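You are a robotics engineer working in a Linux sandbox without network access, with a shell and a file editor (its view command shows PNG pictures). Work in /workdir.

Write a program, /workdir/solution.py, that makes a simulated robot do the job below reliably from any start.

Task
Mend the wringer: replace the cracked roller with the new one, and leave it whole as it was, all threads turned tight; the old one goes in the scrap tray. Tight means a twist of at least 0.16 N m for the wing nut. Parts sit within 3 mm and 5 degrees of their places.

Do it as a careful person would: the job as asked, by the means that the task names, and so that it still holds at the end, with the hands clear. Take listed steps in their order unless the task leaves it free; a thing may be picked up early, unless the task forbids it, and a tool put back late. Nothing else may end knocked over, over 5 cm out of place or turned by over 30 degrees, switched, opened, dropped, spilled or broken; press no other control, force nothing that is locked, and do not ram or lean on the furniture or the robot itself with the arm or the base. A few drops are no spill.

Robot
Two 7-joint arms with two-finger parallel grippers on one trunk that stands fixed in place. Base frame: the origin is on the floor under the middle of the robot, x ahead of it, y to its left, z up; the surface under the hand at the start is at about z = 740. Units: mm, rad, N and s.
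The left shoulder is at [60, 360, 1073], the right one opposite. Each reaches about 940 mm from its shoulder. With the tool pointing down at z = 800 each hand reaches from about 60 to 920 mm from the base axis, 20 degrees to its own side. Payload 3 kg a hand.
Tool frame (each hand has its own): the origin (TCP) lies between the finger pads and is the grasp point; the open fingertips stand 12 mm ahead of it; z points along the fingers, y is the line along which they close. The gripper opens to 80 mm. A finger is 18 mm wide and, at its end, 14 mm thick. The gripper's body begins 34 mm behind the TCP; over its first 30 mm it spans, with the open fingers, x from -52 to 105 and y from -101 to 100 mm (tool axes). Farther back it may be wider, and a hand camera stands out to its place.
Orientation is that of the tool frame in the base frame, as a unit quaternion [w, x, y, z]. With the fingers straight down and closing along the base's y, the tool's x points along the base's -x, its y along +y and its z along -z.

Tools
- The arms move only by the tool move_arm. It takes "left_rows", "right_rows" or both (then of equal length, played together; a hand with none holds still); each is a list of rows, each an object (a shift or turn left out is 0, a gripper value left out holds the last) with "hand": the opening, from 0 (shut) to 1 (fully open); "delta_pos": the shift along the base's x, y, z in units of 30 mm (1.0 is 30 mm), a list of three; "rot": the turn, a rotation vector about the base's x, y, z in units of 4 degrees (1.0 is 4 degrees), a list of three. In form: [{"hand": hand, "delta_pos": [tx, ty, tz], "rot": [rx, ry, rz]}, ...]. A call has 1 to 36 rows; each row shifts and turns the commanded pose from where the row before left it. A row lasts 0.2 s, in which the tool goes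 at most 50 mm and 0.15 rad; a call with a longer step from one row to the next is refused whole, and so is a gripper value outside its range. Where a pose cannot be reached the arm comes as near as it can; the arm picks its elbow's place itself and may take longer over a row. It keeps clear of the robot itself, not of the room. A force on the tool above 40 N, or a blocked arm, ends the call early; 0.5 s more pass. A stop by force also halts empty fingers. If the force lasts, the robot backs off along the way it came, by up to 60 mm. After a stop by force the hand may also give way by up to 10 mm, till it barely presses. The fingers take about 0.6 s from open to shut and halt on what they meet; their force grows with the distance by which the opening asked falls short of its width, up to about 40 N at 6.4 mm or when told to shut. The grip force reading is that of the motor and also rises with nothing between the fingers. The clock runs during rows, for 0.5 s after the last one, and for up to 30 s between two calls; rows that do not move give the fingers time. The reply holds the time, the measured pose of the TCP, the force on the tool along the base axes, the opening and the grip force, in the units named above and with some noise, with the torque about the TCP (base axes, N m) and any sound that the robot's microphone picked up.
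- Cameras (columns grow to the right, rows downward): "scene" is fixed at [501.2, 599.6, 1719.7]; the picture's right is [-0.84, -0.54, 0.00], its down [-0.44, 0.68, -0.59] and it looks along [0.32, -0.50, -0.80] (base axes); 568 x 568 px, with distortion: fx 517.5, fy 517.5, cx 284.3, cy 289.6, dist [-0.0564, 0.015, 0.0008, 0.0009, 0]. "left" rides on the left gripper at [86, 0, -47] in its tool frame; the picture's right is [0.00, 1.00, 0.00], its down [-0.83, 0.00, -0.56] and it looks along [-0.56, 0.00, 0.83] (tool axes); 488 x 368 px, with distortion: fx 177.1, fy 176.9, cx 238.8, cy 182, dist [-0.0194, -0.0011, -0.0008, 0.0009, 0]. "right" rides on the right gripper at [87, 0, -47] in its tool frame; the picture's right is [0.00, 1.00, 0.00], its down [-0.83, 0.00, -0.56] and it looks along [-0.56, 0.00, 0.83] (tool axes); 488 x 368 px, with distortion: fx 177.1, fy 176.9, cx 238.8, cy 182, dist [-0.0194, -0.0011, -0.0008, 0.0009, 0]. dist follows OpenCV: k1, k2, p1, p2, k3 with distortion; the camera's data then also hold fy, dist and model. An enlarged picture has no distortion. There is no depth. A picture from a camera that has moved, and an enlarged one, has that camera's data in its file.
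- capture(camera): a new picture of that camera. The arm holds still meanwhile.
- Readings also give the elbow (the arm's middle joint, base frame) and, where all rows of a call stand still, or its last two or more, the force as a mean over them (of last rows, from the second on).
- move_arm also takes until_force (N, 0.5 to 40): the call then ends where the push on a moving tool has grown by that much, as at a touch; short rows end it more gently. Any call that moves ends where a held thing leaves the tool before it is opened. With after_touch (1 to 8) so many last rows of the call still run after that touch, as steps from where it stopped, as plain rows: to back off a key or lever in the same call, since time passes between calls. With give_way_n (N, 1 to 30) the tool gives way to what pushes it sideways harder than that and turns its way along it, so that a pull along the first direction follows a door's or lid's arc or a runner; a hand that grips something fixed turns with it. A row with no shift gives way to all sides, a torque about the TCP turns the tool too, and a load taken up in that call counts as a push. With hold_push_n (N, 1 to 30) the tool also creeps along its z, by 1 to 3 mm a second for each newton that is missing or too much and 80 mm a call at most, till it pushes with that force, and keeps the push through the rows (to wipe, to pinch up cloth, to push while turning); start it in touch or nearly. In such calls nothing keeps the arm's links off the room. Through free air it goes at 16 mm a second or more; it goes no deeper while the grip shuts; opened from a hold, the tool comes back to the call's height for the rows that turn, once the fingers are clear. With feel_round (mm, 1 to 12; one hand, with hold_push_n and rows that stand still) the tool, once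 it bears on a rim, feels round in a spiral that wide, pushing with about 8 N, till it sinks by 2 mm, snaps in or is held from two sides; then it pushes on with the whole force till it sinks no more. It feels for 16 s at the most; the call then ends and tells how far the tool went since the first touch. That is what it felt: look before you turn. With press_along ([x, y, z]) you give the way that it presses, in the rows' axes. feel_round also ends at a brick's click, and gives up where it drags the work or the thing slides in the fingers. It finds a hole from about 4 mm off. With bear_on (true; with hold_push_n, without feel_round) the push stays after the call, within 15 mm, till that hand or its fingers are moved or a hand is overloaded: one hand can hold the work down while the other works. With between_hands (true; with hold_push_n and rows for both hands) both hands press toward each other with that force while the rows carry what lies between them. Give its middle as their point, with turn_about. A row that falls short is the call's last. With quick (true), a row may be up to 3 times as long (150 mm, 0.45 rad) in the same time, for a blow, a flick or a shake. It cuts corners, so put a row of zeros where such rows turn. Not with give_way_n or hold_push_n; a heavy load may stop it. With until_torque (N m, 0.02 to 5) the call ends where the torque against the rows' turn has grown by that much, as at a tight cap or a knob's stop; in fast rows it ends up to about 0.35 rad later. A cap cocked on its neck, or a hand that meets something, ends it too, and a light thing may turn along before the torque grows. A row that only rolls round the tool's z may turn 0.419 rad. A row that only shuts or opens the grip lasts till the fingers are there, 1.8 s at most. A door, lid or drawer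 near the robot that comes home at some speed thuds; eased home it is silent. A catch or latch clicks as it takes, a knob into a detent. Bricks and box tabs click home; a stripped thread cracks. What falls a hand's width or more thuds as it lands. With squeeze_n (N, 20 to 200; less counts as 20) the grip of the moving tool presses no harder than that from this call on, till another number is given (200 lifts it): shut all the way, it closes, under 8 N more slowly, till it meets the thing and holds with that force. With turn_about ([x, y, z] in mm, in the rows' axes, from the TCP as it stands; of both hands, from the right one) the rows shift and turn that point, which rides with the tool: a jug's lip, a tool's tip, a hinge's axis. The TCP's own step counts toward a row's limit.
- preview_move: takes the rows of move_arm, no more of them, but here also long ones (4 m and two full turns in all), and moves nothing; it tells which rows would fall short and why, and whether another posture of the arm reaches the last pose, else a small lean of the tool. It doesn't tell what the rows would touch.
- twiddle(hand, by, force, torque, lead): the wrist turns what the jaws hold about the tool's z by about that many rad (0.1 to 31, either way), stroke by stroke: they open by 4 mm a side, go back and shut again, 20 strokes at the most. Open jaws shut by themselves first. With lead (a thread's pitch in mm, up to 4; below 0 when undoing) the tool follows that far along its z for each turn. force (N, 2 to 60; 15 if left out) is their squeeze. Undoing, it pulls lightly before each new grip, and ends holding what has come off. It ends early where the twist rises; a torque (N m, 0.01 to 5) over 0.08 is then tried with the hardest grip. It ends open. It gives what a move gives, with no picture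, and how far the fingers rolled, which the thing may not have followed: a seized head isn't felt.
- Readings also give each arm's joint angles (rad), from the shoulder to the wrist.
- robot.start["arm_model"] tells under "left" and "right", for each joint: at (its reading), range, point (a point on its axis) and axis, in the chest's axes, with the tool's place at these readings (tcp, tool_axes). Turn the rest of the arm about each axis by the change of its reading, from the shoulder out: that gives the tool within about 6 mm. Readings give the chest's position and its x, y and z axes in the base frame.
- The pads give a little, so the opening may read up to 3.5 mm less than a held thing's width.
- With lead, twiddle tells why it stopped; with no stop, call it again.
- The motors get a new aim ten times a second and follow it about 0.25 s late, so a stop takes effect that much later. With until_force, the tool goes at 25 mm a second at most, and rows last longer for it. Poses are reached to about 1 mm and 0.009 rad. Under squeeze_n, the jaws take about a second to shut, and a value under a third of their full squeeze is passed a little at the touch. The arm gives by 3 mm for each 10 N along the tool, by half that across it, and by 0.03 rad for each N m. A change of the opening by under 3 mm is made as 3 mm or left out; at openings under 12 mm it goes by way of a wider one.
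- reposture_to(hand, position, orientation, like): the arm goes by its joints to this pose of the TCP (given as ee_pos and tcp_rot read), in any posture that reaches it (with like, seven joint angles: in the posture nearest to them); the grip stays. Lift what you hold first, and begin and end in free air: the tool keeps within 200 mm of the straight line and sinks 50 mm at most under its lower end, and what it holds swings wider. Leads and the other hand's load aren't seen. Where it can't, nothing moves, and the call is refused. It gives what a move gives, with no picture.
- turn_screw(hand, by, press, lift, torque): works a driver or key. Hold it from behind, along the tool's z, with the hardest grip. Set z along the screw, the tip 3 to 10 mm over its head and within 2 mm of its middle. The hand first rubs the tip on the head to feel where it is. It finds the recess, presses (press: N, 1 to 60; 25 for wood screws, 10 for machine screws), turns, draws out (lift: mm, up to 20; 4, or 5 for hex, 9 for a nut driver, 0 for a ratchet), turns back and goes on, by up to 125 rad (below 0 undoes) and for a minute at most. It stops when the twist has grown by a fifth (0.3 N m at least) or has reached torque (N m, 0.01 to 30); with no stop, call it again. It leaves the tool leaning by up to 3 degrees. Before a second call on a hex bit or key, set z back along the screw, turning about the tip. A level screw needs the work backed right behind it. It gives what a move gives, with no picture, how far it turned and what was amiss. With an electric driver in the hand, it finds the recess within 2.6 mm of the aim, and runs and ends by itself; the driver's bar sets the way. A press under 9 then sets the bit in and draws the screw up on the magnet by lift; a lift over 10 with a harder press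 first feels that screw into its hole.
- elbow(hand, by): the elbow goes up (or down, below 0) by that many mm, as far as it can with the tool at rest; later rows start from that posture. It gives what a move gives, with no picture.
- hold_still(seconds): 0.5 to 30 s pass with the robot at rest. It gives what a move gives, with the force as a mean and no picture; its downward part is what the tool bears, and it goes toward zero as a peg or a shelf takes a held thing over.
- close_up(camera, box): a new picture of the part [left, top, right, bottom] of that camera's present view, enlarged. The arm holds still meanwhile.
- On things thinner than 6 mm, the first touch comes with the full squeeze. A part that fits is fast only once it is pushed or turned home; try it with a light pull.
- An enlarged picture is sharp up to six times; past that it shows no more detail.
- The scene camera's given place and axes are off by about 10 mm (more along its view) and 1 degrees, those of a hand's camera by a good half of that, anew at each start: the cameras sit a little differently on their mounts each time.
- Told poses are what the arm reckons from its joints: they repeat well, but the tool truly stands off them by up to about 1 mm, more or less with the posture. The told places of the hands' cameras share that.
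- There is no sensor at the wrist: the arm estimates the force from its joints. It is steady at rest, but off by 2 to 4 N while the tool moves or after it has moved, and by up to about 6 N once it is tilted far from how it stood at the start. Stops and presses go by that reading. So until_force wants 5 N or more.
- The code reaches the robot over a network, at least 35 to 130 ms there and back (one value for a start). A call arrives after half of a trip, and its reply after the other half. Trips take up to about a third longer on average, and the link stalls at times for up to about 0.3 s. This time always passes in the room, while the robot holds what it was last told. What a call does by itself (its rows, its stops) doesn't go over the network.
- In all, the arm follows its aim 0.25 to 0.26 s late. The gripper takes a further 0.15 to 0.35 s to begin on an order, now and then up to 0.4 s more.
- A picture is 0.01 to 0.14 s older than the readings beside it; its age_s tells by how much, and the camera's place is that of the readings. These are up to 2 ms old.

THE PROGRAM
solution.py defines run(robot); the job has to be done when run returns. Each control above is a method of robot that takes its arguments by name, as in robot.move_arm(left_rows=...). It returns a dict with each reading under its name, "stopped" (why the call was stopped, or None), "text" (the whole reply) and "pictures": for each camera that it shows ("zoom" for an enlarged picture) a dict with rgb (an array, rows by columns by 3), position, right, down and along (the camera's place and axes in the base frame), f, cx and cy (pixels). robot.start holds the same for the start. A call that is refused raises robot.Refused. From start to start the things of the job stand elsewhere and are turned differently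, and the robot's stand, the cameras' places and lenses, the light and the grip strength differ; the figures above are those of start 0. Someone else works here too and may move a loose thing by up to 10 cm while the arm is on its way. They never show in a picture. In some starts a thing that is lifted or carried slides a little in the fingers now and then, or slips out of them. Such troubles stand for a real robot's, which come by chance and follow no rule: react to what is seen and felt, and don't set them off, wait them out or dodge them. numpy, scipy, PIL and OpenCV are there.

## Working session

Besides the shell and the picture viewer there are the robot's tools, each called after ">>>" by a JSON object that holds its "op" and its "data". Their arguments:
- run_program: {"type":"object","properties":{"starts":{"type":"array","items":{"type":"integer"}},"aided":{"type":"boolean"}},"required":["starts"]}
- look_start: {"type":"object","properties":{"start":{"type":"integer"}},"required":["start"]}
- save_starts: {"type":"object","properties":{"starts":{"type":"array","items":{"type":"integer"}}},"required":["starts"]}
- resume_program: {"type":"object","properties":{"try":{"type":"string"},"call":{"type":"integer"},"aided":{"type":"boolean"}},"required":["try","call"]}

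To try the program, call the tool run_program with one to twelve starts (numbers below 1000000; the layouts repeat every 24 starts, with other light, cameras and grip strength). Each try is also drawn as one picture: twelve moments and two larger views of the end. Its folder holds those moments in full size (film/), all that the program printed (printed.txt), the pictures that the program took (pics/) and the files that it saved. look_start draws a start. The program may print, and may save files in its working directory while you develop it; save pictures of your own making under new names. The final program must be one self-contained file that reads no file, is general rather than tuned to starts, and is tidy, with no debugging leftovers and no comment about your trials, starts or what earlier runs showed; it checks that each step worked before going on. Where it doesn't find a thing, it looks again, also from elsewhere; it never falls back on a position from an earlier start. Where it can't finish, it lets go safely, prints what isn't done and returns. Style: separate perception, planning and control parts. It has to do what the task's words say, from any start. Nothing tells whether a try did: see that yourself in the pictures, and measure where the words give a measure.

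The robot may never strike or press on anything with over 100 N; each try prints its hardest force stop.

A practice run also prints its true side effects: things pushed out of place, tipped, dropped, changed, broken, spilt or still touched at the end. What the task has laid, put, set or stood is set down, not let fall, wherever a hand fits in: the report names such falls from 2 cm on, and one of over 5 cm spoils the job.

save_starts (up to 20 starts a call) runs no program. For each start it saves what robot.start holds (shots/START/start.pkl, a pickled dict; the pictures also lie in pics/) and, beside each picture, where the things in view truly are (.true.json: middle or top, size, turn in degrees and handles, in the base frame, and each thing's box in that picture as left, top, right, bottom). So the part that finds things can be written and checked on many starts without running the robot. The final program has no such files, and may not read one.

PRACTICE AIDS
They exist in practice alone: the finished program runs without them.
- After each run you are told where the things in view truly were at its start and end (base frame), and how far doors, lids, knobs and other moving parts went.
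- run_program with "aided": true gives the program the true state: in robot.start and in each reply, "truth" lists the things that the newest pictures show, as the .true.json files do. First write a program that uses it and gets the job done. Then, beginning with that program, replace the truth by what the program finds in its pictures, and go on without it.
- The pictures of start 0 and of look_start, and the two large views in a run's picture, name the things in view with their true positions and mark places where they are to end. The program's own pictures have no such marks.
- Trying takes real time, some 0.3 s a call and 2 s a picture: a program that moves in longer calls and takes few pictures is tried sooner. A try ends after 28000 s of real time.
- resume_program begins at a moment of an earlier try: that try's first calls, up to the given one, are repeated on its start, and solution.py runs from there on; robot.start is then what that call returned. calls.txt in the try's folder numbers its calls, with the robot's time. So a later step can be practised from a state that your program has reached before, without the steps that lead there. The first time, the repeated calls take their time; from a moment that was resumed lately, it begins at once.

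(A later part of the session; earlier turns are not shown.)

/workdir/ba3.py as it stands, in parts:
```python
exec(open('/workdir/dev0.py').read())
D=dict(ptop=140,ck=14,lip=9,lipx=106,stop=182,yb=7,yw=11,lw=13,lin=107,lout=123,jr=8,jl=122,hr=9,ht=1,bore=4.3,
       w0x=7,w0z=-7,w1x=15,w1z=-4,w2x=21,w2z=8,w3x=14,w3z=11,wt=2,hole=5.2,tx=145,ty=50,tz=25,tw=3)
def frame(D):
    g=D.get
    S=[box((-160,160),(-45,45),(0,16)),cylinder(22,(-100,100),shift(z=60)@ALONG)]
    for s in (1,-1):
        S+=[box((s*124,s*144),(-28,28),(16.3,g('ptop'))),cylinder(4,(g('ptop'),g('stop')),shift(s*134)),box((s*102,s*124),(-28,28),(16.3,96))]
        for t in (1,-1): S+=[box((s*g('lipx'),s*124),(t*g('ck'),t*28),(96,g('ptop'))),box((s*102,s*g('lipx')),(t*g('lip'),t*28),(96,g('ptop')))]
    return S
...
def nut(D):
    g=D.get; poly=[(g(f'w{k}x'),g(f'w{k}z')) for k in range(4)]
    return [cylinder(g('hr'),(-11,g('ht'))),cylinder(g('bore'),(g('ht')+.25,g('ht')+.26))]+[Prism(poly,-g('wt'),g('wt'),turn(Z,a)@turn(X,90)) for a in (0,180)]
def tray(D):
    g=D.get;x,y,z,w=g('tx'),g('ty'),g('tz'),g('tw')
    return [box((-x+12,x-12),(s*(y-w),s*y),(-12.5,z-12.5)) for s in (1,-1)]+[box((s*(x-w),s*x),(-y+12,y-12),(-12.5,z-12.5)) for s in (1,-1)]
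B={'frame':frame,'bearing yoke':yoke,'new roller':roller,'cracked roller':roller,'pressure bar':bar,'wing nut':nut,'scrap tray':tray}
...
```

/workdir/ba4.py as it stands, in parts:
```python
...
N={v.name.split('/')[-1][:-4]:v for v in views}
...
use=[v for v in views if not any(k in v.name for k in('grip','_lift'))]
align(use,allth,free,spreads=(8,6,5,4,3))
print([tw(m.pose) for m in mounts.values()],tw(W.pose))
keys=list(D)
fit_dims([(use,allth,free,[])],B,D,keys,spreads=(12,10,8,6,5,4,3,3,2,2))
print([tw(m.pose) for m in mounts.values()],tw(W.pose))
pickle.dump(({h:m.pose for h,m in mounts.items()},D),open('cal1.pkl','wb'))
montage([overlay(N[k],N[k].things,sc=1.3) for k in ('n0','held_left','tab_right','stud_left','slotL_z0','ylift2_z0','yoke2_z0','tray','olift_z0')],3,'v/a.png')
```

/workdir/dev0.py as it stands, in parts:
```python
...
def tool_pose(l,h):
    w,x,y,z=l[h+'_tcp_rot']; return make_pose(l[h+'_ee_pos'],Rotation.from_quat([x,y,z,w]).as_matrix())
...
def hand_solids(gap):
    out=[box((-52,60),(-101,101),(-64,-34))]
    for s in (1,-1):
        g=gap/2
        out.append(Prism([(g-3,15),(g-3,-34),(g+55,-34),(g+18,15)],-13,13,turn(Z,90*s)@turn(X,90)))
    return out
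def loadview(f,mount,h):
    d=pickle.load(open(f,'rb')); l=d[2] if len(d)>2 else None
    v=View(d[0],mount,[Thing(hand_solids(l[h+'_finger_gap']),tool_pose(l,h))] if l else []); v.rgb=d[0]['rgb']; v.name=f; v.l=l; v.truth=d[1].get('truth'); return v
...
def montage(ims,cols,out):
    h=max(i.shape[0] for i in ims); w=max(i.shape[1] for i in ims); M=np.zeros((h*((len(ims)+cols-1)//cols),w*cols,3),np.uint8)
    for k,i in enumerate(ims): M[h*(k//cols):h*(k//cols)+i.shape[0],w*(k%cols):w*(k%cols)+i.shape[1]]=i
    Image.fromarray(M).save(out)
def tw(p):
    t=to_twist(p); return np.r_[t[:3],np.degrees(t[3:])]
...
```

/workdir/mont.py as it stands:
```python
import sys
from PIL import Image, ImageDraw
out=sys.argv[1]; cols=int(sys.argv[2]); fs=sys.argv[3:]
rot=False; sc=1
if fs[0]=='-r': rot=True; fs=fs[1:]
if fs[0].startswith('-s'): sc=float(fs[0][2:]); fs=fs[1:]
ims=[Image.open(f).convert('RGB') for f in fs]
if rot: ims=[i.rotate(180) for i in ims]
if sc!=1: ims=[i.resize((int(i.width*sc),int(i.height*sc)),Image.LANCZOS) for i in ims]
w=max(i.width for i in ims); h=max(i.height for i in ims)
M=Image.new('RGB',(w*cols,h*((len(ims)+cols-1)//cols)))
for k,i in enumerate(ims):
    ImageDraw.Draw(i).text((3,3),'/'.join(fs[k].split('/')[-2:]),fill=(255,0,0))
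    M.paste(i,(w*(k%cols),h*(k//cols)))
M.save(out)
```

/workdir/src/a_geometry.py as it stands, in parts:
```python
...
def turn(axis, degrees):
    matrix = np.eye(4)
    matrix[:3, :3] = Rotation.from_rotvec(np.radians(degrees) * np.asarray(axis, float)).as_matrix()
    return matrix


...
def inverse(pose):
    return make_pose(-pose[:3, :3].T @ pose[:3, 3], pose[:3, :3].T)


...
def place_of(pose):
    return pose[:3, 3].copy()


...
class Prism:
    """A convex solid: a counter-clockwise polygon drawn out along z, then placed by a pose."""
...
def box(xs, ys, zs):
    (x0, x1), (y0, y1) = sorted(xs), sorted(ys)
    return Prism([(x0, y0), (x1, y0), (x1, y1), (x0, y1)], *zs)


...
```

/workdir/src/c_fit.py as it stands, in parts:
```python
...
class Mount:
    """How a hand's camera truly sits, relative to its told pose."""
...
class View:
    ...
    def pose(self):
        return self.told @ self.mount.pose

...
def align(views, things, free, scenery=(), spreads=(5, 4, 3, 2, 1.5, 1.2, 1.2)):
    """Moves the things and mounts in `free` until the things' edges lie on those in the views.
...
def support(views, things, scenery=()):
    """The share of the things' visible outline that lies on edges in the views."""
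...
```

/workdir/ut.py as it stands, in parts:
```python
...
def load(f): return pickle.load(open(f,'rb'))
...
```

View /workdir/v/a.png

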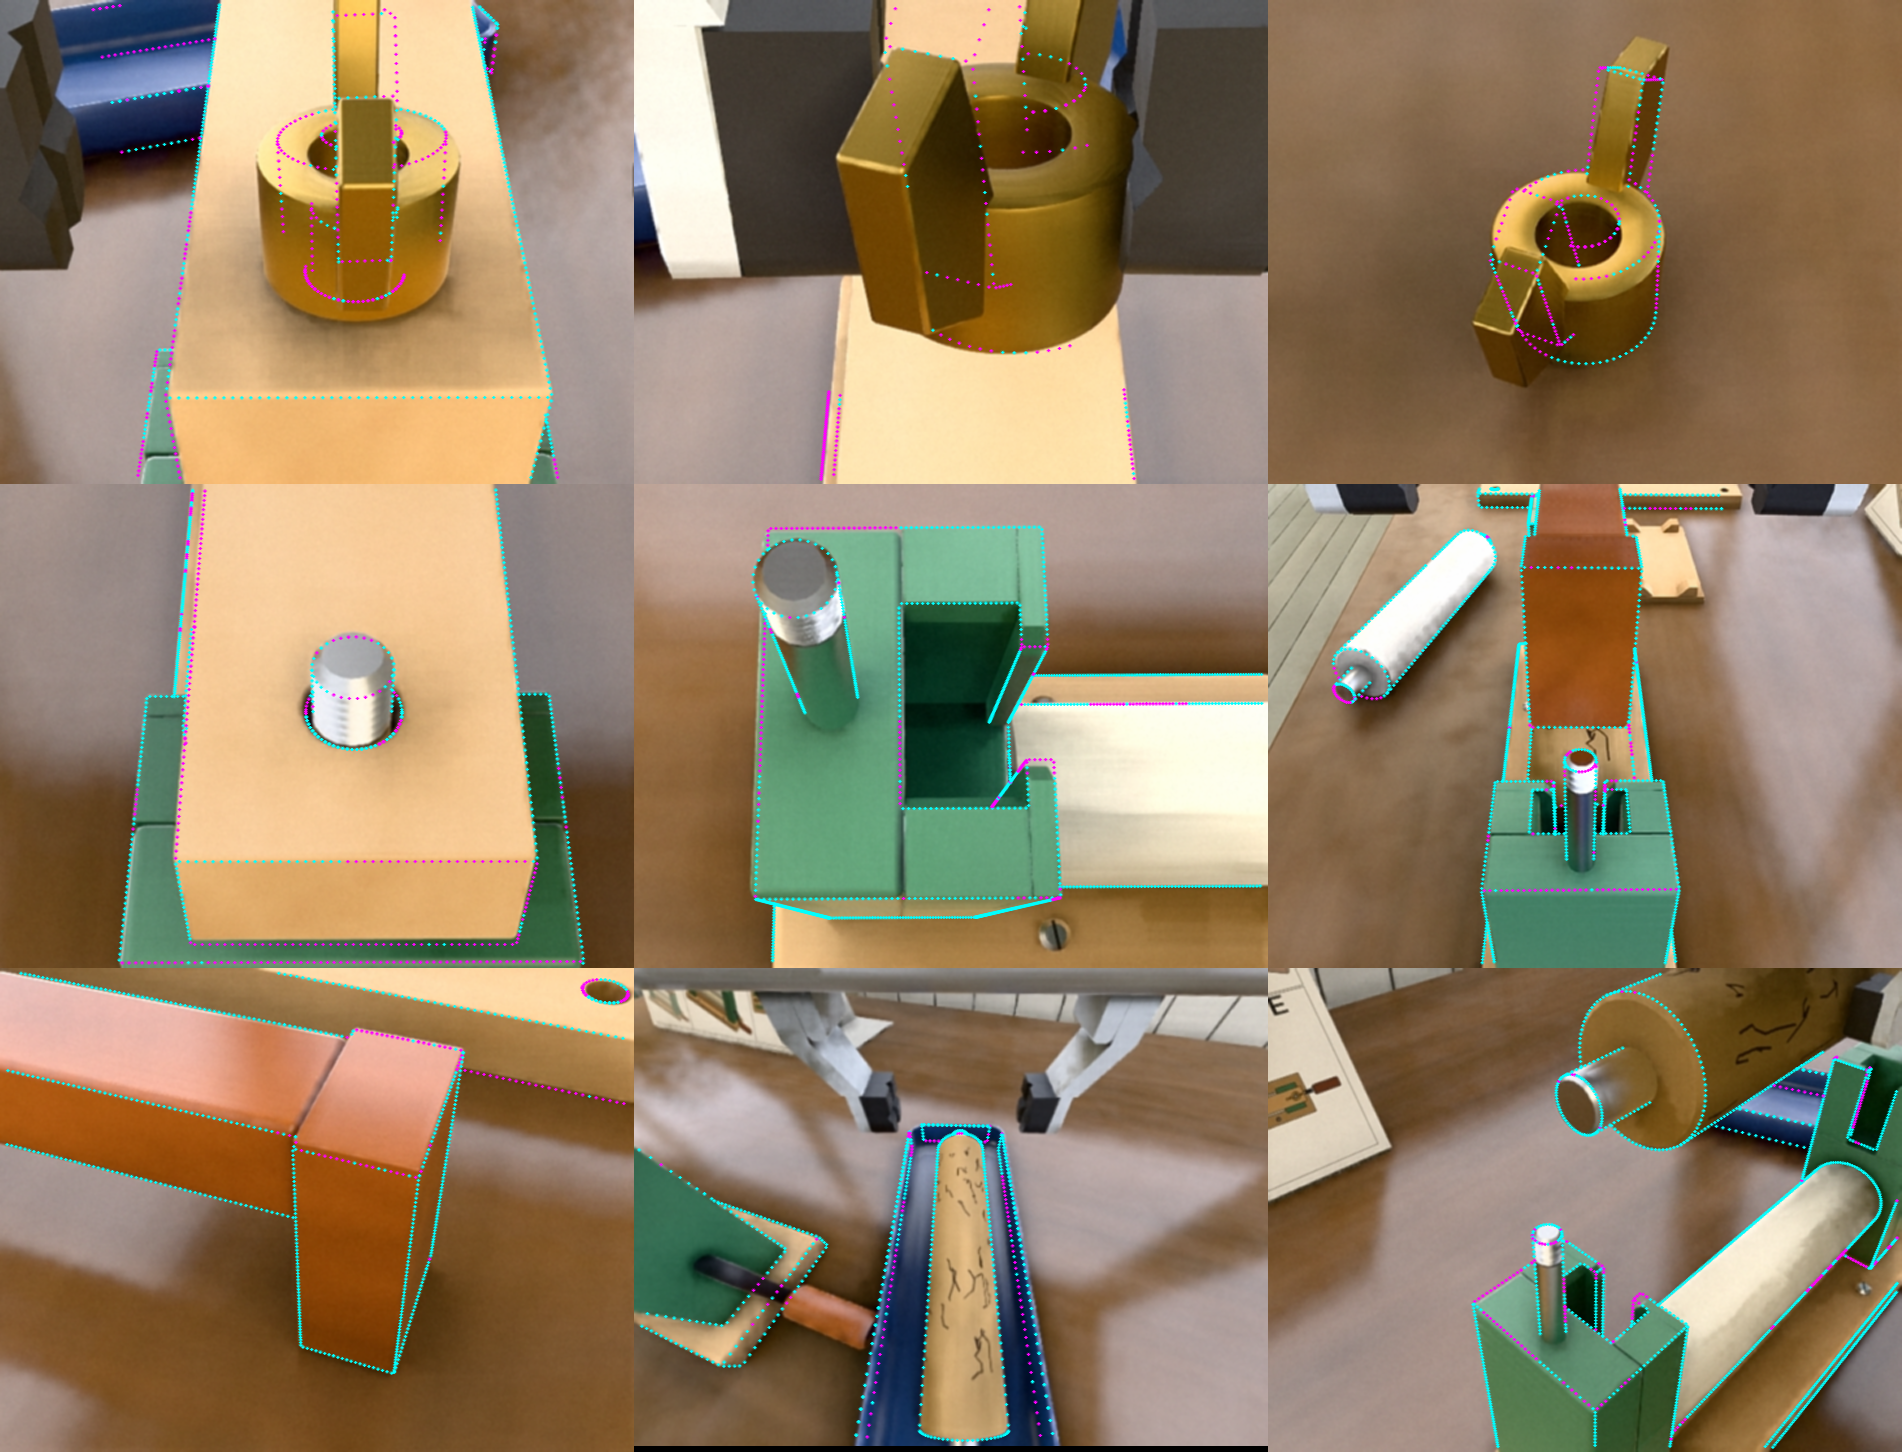

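```bash
cd /workdir && cat > m1.py <<'EOF'
exec(open('/workdir/dev0.py').read())
M,D=pickle.load(open('cal1.pkl','rb')); m=Mount(); m.pose=M['left']
def back(v,xy,axis,val,rot=True):
    u=np.array(xy,float)
    if rot: u=v.size-1-u
    d=v.pose[:3,:3]@np.r_[(u-v.centre)/v.f,1]; c=place_of(v.pose); return c+d*(val-c[axis])/d[axis]
v=loadview('runs/004_start1/nuttop.pkl',m,'left')
for xy in [(82,75),(157,58),(124,156),(205,186),(215,136),(487,68),(412,55),(442,153),(357,186),(345,134)]: print(xy,back(v,xy,0,718.2)-[720,134,926])
for xy in [(281,183),(281,250)]: print(xy,back(v,xy,0,711.4)-[720,134,926])
v=loadview('runs/004_start1/nutside.pkl',m,'left')
for xy in [(118,42),(171,28),(140,130),(203,98),(409,37),(356,25),(388,130),(326,95)]: print(xy,back(v,xy,0,718.2)-[720,134,926])
# fingers
v=loadview('runs/008_start1/frame.pkl',m,'left'); T=tool_pose(v.l,'left'); v.told=inverse(T)@v.told
for xy in [(197,112),(197,80),(180,116),(160,116),(150,83),(100,52),(62,0),(315,112),(316,80),(335,115),(350,115),(358,80),(410,45),(455,0)]: print('f',xy,back(v,xy,0,9))
v=loadview('runs/008_start1/bar.pkl',m,'left')
for z in (748,750,752): print([back(v,xy,2,z) for xy in [(324,124),(457,124),(335,258),(478,258)]])
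EOF
python3 m1.py; python3 mont.py v/a.png 3 -r runs/003_start1/rackz.png runs/004_start1/nutside_full.png runs/008_start1/frame.png
```

```text
(82, 75) [-1.8  20.33  8.9 ]
(157, 58) [-1.8  12.38 10.94]
(124, 156) [-1.8  17.35 -2.48]
(205, 186) [-1.8   8.42 -7.36]
(215, 136) [-1.8   6.93  0.39]
(487, 68) [ -1.8  -21.38   9.29]
(412, 55) [ -1.8  -13.47  11.  ]
(442, 153) [ -1.8  -18.57  -2.45]
(357, 186) [-1.8  -9.4  -7.57]
(345, 134) [-1.8  -7.43  0.51]
(281, 183) [-8.6  -0.25 -0.11]
(281, 250) [ -8.6   -0.42 -11.01]
(118, 42) [-1.8  21.06  9.91]
(171, 28) [-1.8  13.36 11.79]
(140, 130) [-1.8  18.05 -2.85]
(203, 98) [-1.8   8.88  1.61]
(409, 37) [ -1.8  -20.99   9.89]
(356, 25) [ -1.8  -13.37  11.75]
(388, 130) [ -1.8  -17.78  -3.46]
(326, 95) [-1.8  -8.9   1.74]
f (197, 112) [ 9.   26.54  7.78]
f (197, 80) [ 9.   23.07 -6.02]
f (180, 116) [ 9.   34.93  9.74]
f (160, 116) [ 9.   44.19  9.62]
f (150, 83) [ 9.   41.87 -5.12]
f (100, 52) [  9.    54.27 -15.61]
f (62, 0) [  9.    56.26 -28.25]
f (315, 112) [  9.   -27.11   8.44]
f (316, 80) [  9.   -23.3   -5.48]
f (335, 115) [  9.   -36.84  10.1 ]
f (350, 115) [  9.   -43.78  10.19]
f (358, 80) [  9.   -39.7   -5.28]
f (410, 45) [  9.   -51.61 -16.4 ]
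f (455, 0) [  9.   -56.59 -27.01]
[array([834.19, 394.82, 748.  ]), array([832.48, 239.88, 748.  ]), array([686.23, 400.09, 748.  ]), array([685.92, 262.06, 748.  ])]
[array([832.89, 395.77, 750.  ]), array([831.2 , 242.49, 750.  ]), array([686.53, 400.98, 750.  ]), array([686.22, 264.43, 750.  ])]
[array([831.6 , 396.71, 752.  ]), array([829.92, 245.1 , 752.  ]), array([686.82, 401.87, 752.  ]), array([686.51, 266.8 , 752.  ])]
```

View /workdir/v/a.png

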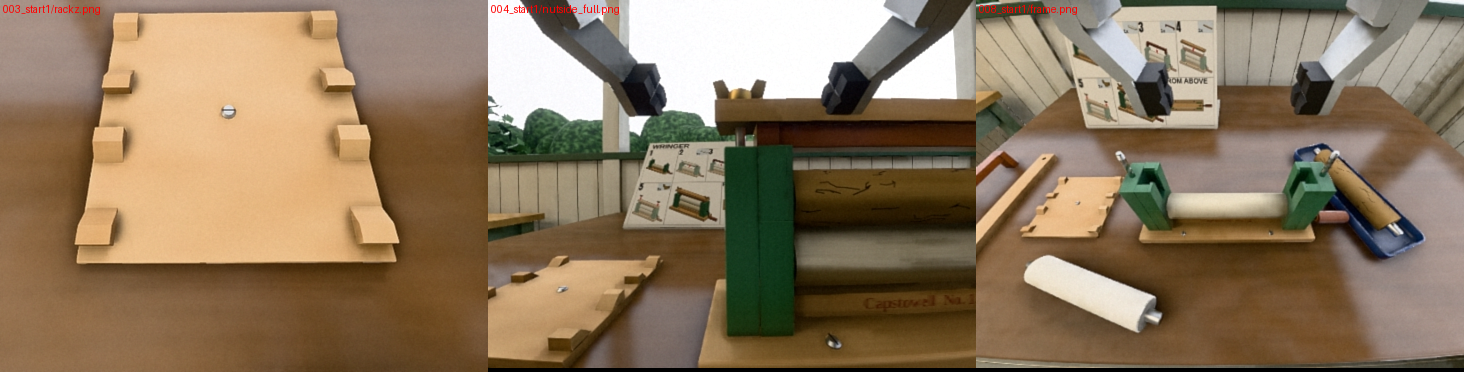

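```bash
cd /workdir && python3 - <<'EOF'
import re
s=open('dev0.py').read()
s=s.replace("Prism([(g-3,15),(g-3,-34),(g+55,-34),(g+18,15)],-13,13,turn(Z,90*s)@turn(X,90))","Prism([(g+1,12),(g+1,-34),(g+34,-34),(g+30,-14),(g+18,12)],-10,10,turn(Z,90*s)@turn(X,90))")
open('dev0.py','w').write(s)
s=open('ba3.py').read()
s=s.replace("w0x=7,w0z=-7,w1x=15,w1z=-4,w2x=21,w2z=8,w3x=14,w3z=11,wt=2","w0x=7,w0z=-8,w1x=17.8,w1z=-2.7,w2x=21,w2z=9.3,w3x=13,w3z=11,w4x=7,w4z=0,wt=1.9").replace("range(4)]","range(5)]").replace("ht=1,bore=4.3","ht=0,bore=4.5").replace("ptop=140,ck=14,lip=9","ptop=140,ck=15.5,lip=9").replace("stop=182","stop=181.3")
s=s.replace("return [box((-x+12,x-12),(s*(y-w),s*y),(-12.5,z-12.5)) for s in (1,-1)]+[box((s*(x-w),s*x),(-y+12,y-12),(-12.5,z-12.5)) for s in (1,-1)]","return [box((-x+12,x-12),(s*(y-3),s*y),(z-15.5,z-12.5)) for s in (1,-1)]+[box((s*(x-3),s*x),(-y+12,y-12),(z-15.5,z-12.5)) for s in (1,-1)]")
open('ba3.py','w').write(s)
s=open('ba4.py').read()
s=s.replace("keys=list(D)","keys=[k for k in D if k[0]=='w' and k not in('w0x','w4x') or k in('hr','ht','bore','tx','ty','tz')]").replace("align(use,allth,free,spreads=(8,6,5,4,3))","align(use,allth,free,spreads=(16,12,10,8,6,5,4,3))").replace("spreads=(12,10,8,6,5,4,3,3,2,2)","spreads=(6,5,4,3,3,2,2)").replace("('n0','held_left','tab_right','stud_left','slotL_z0','ylift2_z0','yoke2_z0','tray','olift_z0')","('n0','held_left','tab_right','s05','hover_left','hover_right')").replace("sc=1.3","sc=1")
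s+="""
for k in ('held_left','held_right','hover_left','hover_right','s05','n0','n1'):
    v=N[k]; T=tool_pose(v.l,v.h)
    t=min([t for t in v.things if t.kind=='wing nut'],key=lambda t:np.linalg.norm(place_of(t.pose)-place_of(T)))
    print(k,place_of(t.pose),place_of(inverse(T)@t.pose),tw(inverse(t.p0)@t.pose),support([v],[t]))
"""
open('ba4.py','w').write(s)
EOF
time python3 ba4.py
```

```text
[array([ 3.97, -0.74,  8.85,  0.27,  0.28,  0.36]), array([ 1.92,  0.44, -3.54,  0.33, -0.43,  0.04])]
[array([ 3.49, -0.32,  7.78,  0.28,  0.33,  0.34]), array([ 1.94,  0.85, -4.62,  0.32, -0.58, -0.  ])] [720.56  -0.3  740.04  -0.12  -0.12  90.  ]
hr=9.19(0.02,+0.35) ht=0.39(0.02,+0.76) bore=4.70(0.01,+0.16) w0z=-8.44(0.05,+0.19) w1x=19.30(0.06,+1.89) w1z=-2.28(0.05,+1.23) w2x=22.65(0.07,+2.56) w2z=10.44(0.06,+2.06) w3x=14.34(0.06,+1.94) w3z=12.38(0.05,+1.92) w4z=-0.96(0.07,-0.94) wt=2.00(0.01,+0.05) tx=144.10(0.17,-0.07) ty=51.51(0.10,+0.05) tz=3.14(0.66,-4.51)
[array([ 3.5 , -0.29,  7.87,  0.29,  0.33,  0.33]), array([ 1.84,  0.95, -4.64,  0.33, -0.57,  0.01])] [720.62  -0.31 740.05  -0.14  -0.14  90.  ]
held_left [719.25 133.07 967.06] [-1.03 -0.2   5.04] [0.77 0.58 0.06 0.32 0.02 0.09] 0.578836985422242
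held_right [ 720.39 -133.23  968.07] [-0.55 -0.19  5.33] [-0.86  0.08  1.07  0.53  0.6  -0.21] 0.7670580631000221
hover_left [720.74 134.57 942.62] [ 0.16 -0.21  3.38] [-0.49  0.1   0.62  0.15 -0.21  0.1 ] 0.7279822423036654
hover_right [ 719.43 -135.34  941.5 ] [-1.08  0.33  3.91] [-0.66 -0.01  0.5  -0.54  0.07 -0.53] 0.8530030625405338
s05 [719.87 133.67 930.67] [ 0.22 -0.48  3.93] [-0.11 -0.33  0.67 -0.28 -0.09 -0.16] 0.7955682836063112
n0 [719.96 133.34 926.17] [-0.45  0.26  3.93] [ 0.66 -0.04  0.17 -0.17 -0.22  0.  ] 0.801391601988171
n1 [719.96 133.34 926.17] [-0.45 -0.14  3.93] [ 0.66 -0.04  0.17 -0.17 -0.22  0.  ] 0.8466907880794524
real	0m43.069s
user	0m53.434s
sys	0m2.010s
```

View /workdir/v/a.png

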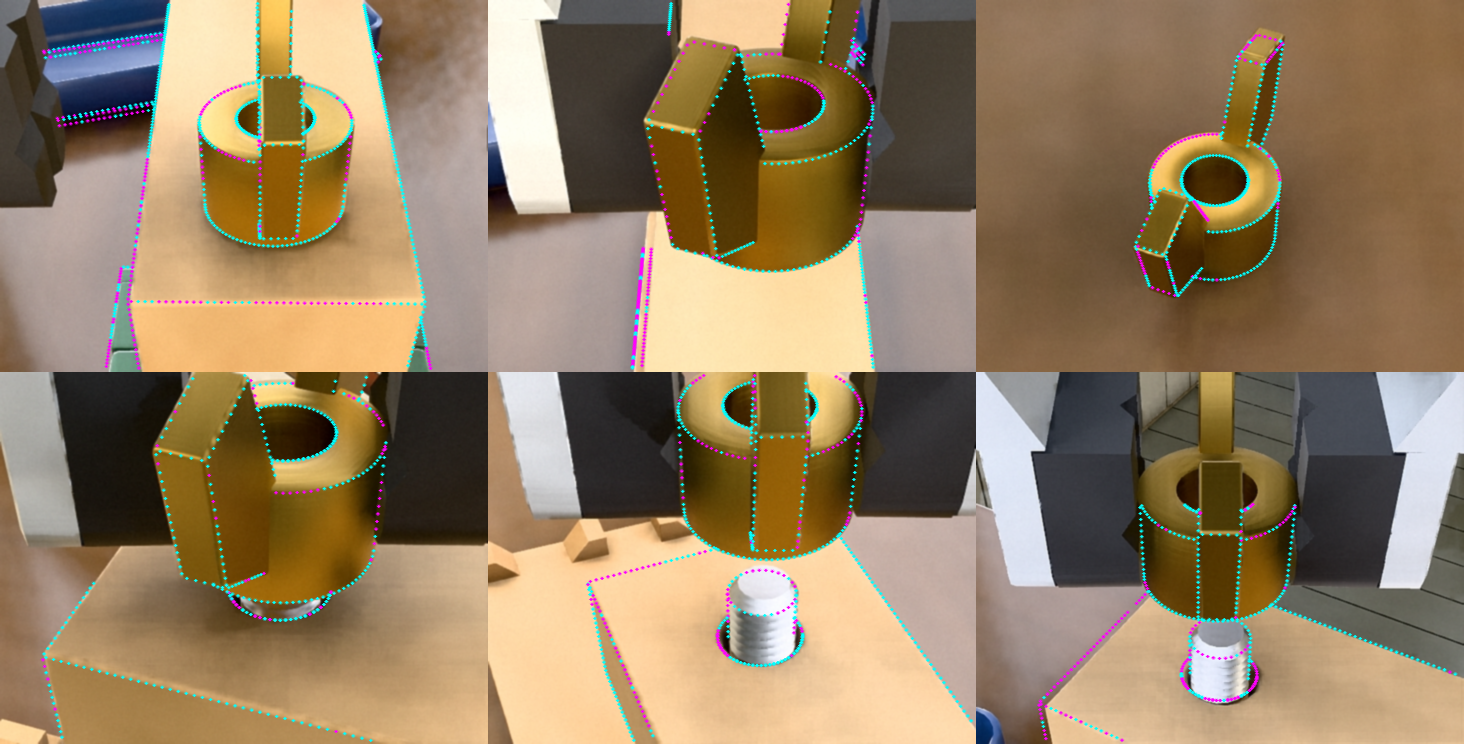

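```bash
cd /workdir && cat > m2.py <<'EOF'
exec(open('/workdir/dev0.py').read())
fs=[f'runs/011_start{s}/survey_{h}.pkl' for s in (25,34,35,39,58,63) for h in ('left','right')]+[f'runs/013_start26/survey_{h}.pkl' for h in ('left','right')]+[f'runs/013_start39/side_{h}.pkl' for h in ('left','right')]
ims=[]
for f in fs:
    h='left' if 'left' in f else 'right'; v=loadview(f,Mount(),h)
    c=cv2.GaussianBlur(v.colours,(0,0),1.5)
    m=c@[1,-1.55,0.55]
    ref=np.median(m[190:250,150:340])
    g=np.clip(128+(m-ref)*700,0,255).astype(np.uint8)
    ims.append(cv2.cvtColor(g,cv2.COLOR_GRAY2RGB)[::-1,::-1][::1,::1])
ims=[cv2.resize(i,None,fx=.7,fy=.7,interpolation=cv2.INTER_AREA) for i in ims]
montage(ims,4,'v/a.png')
EOF
python3 m2.py
```

```text
(no output)
```

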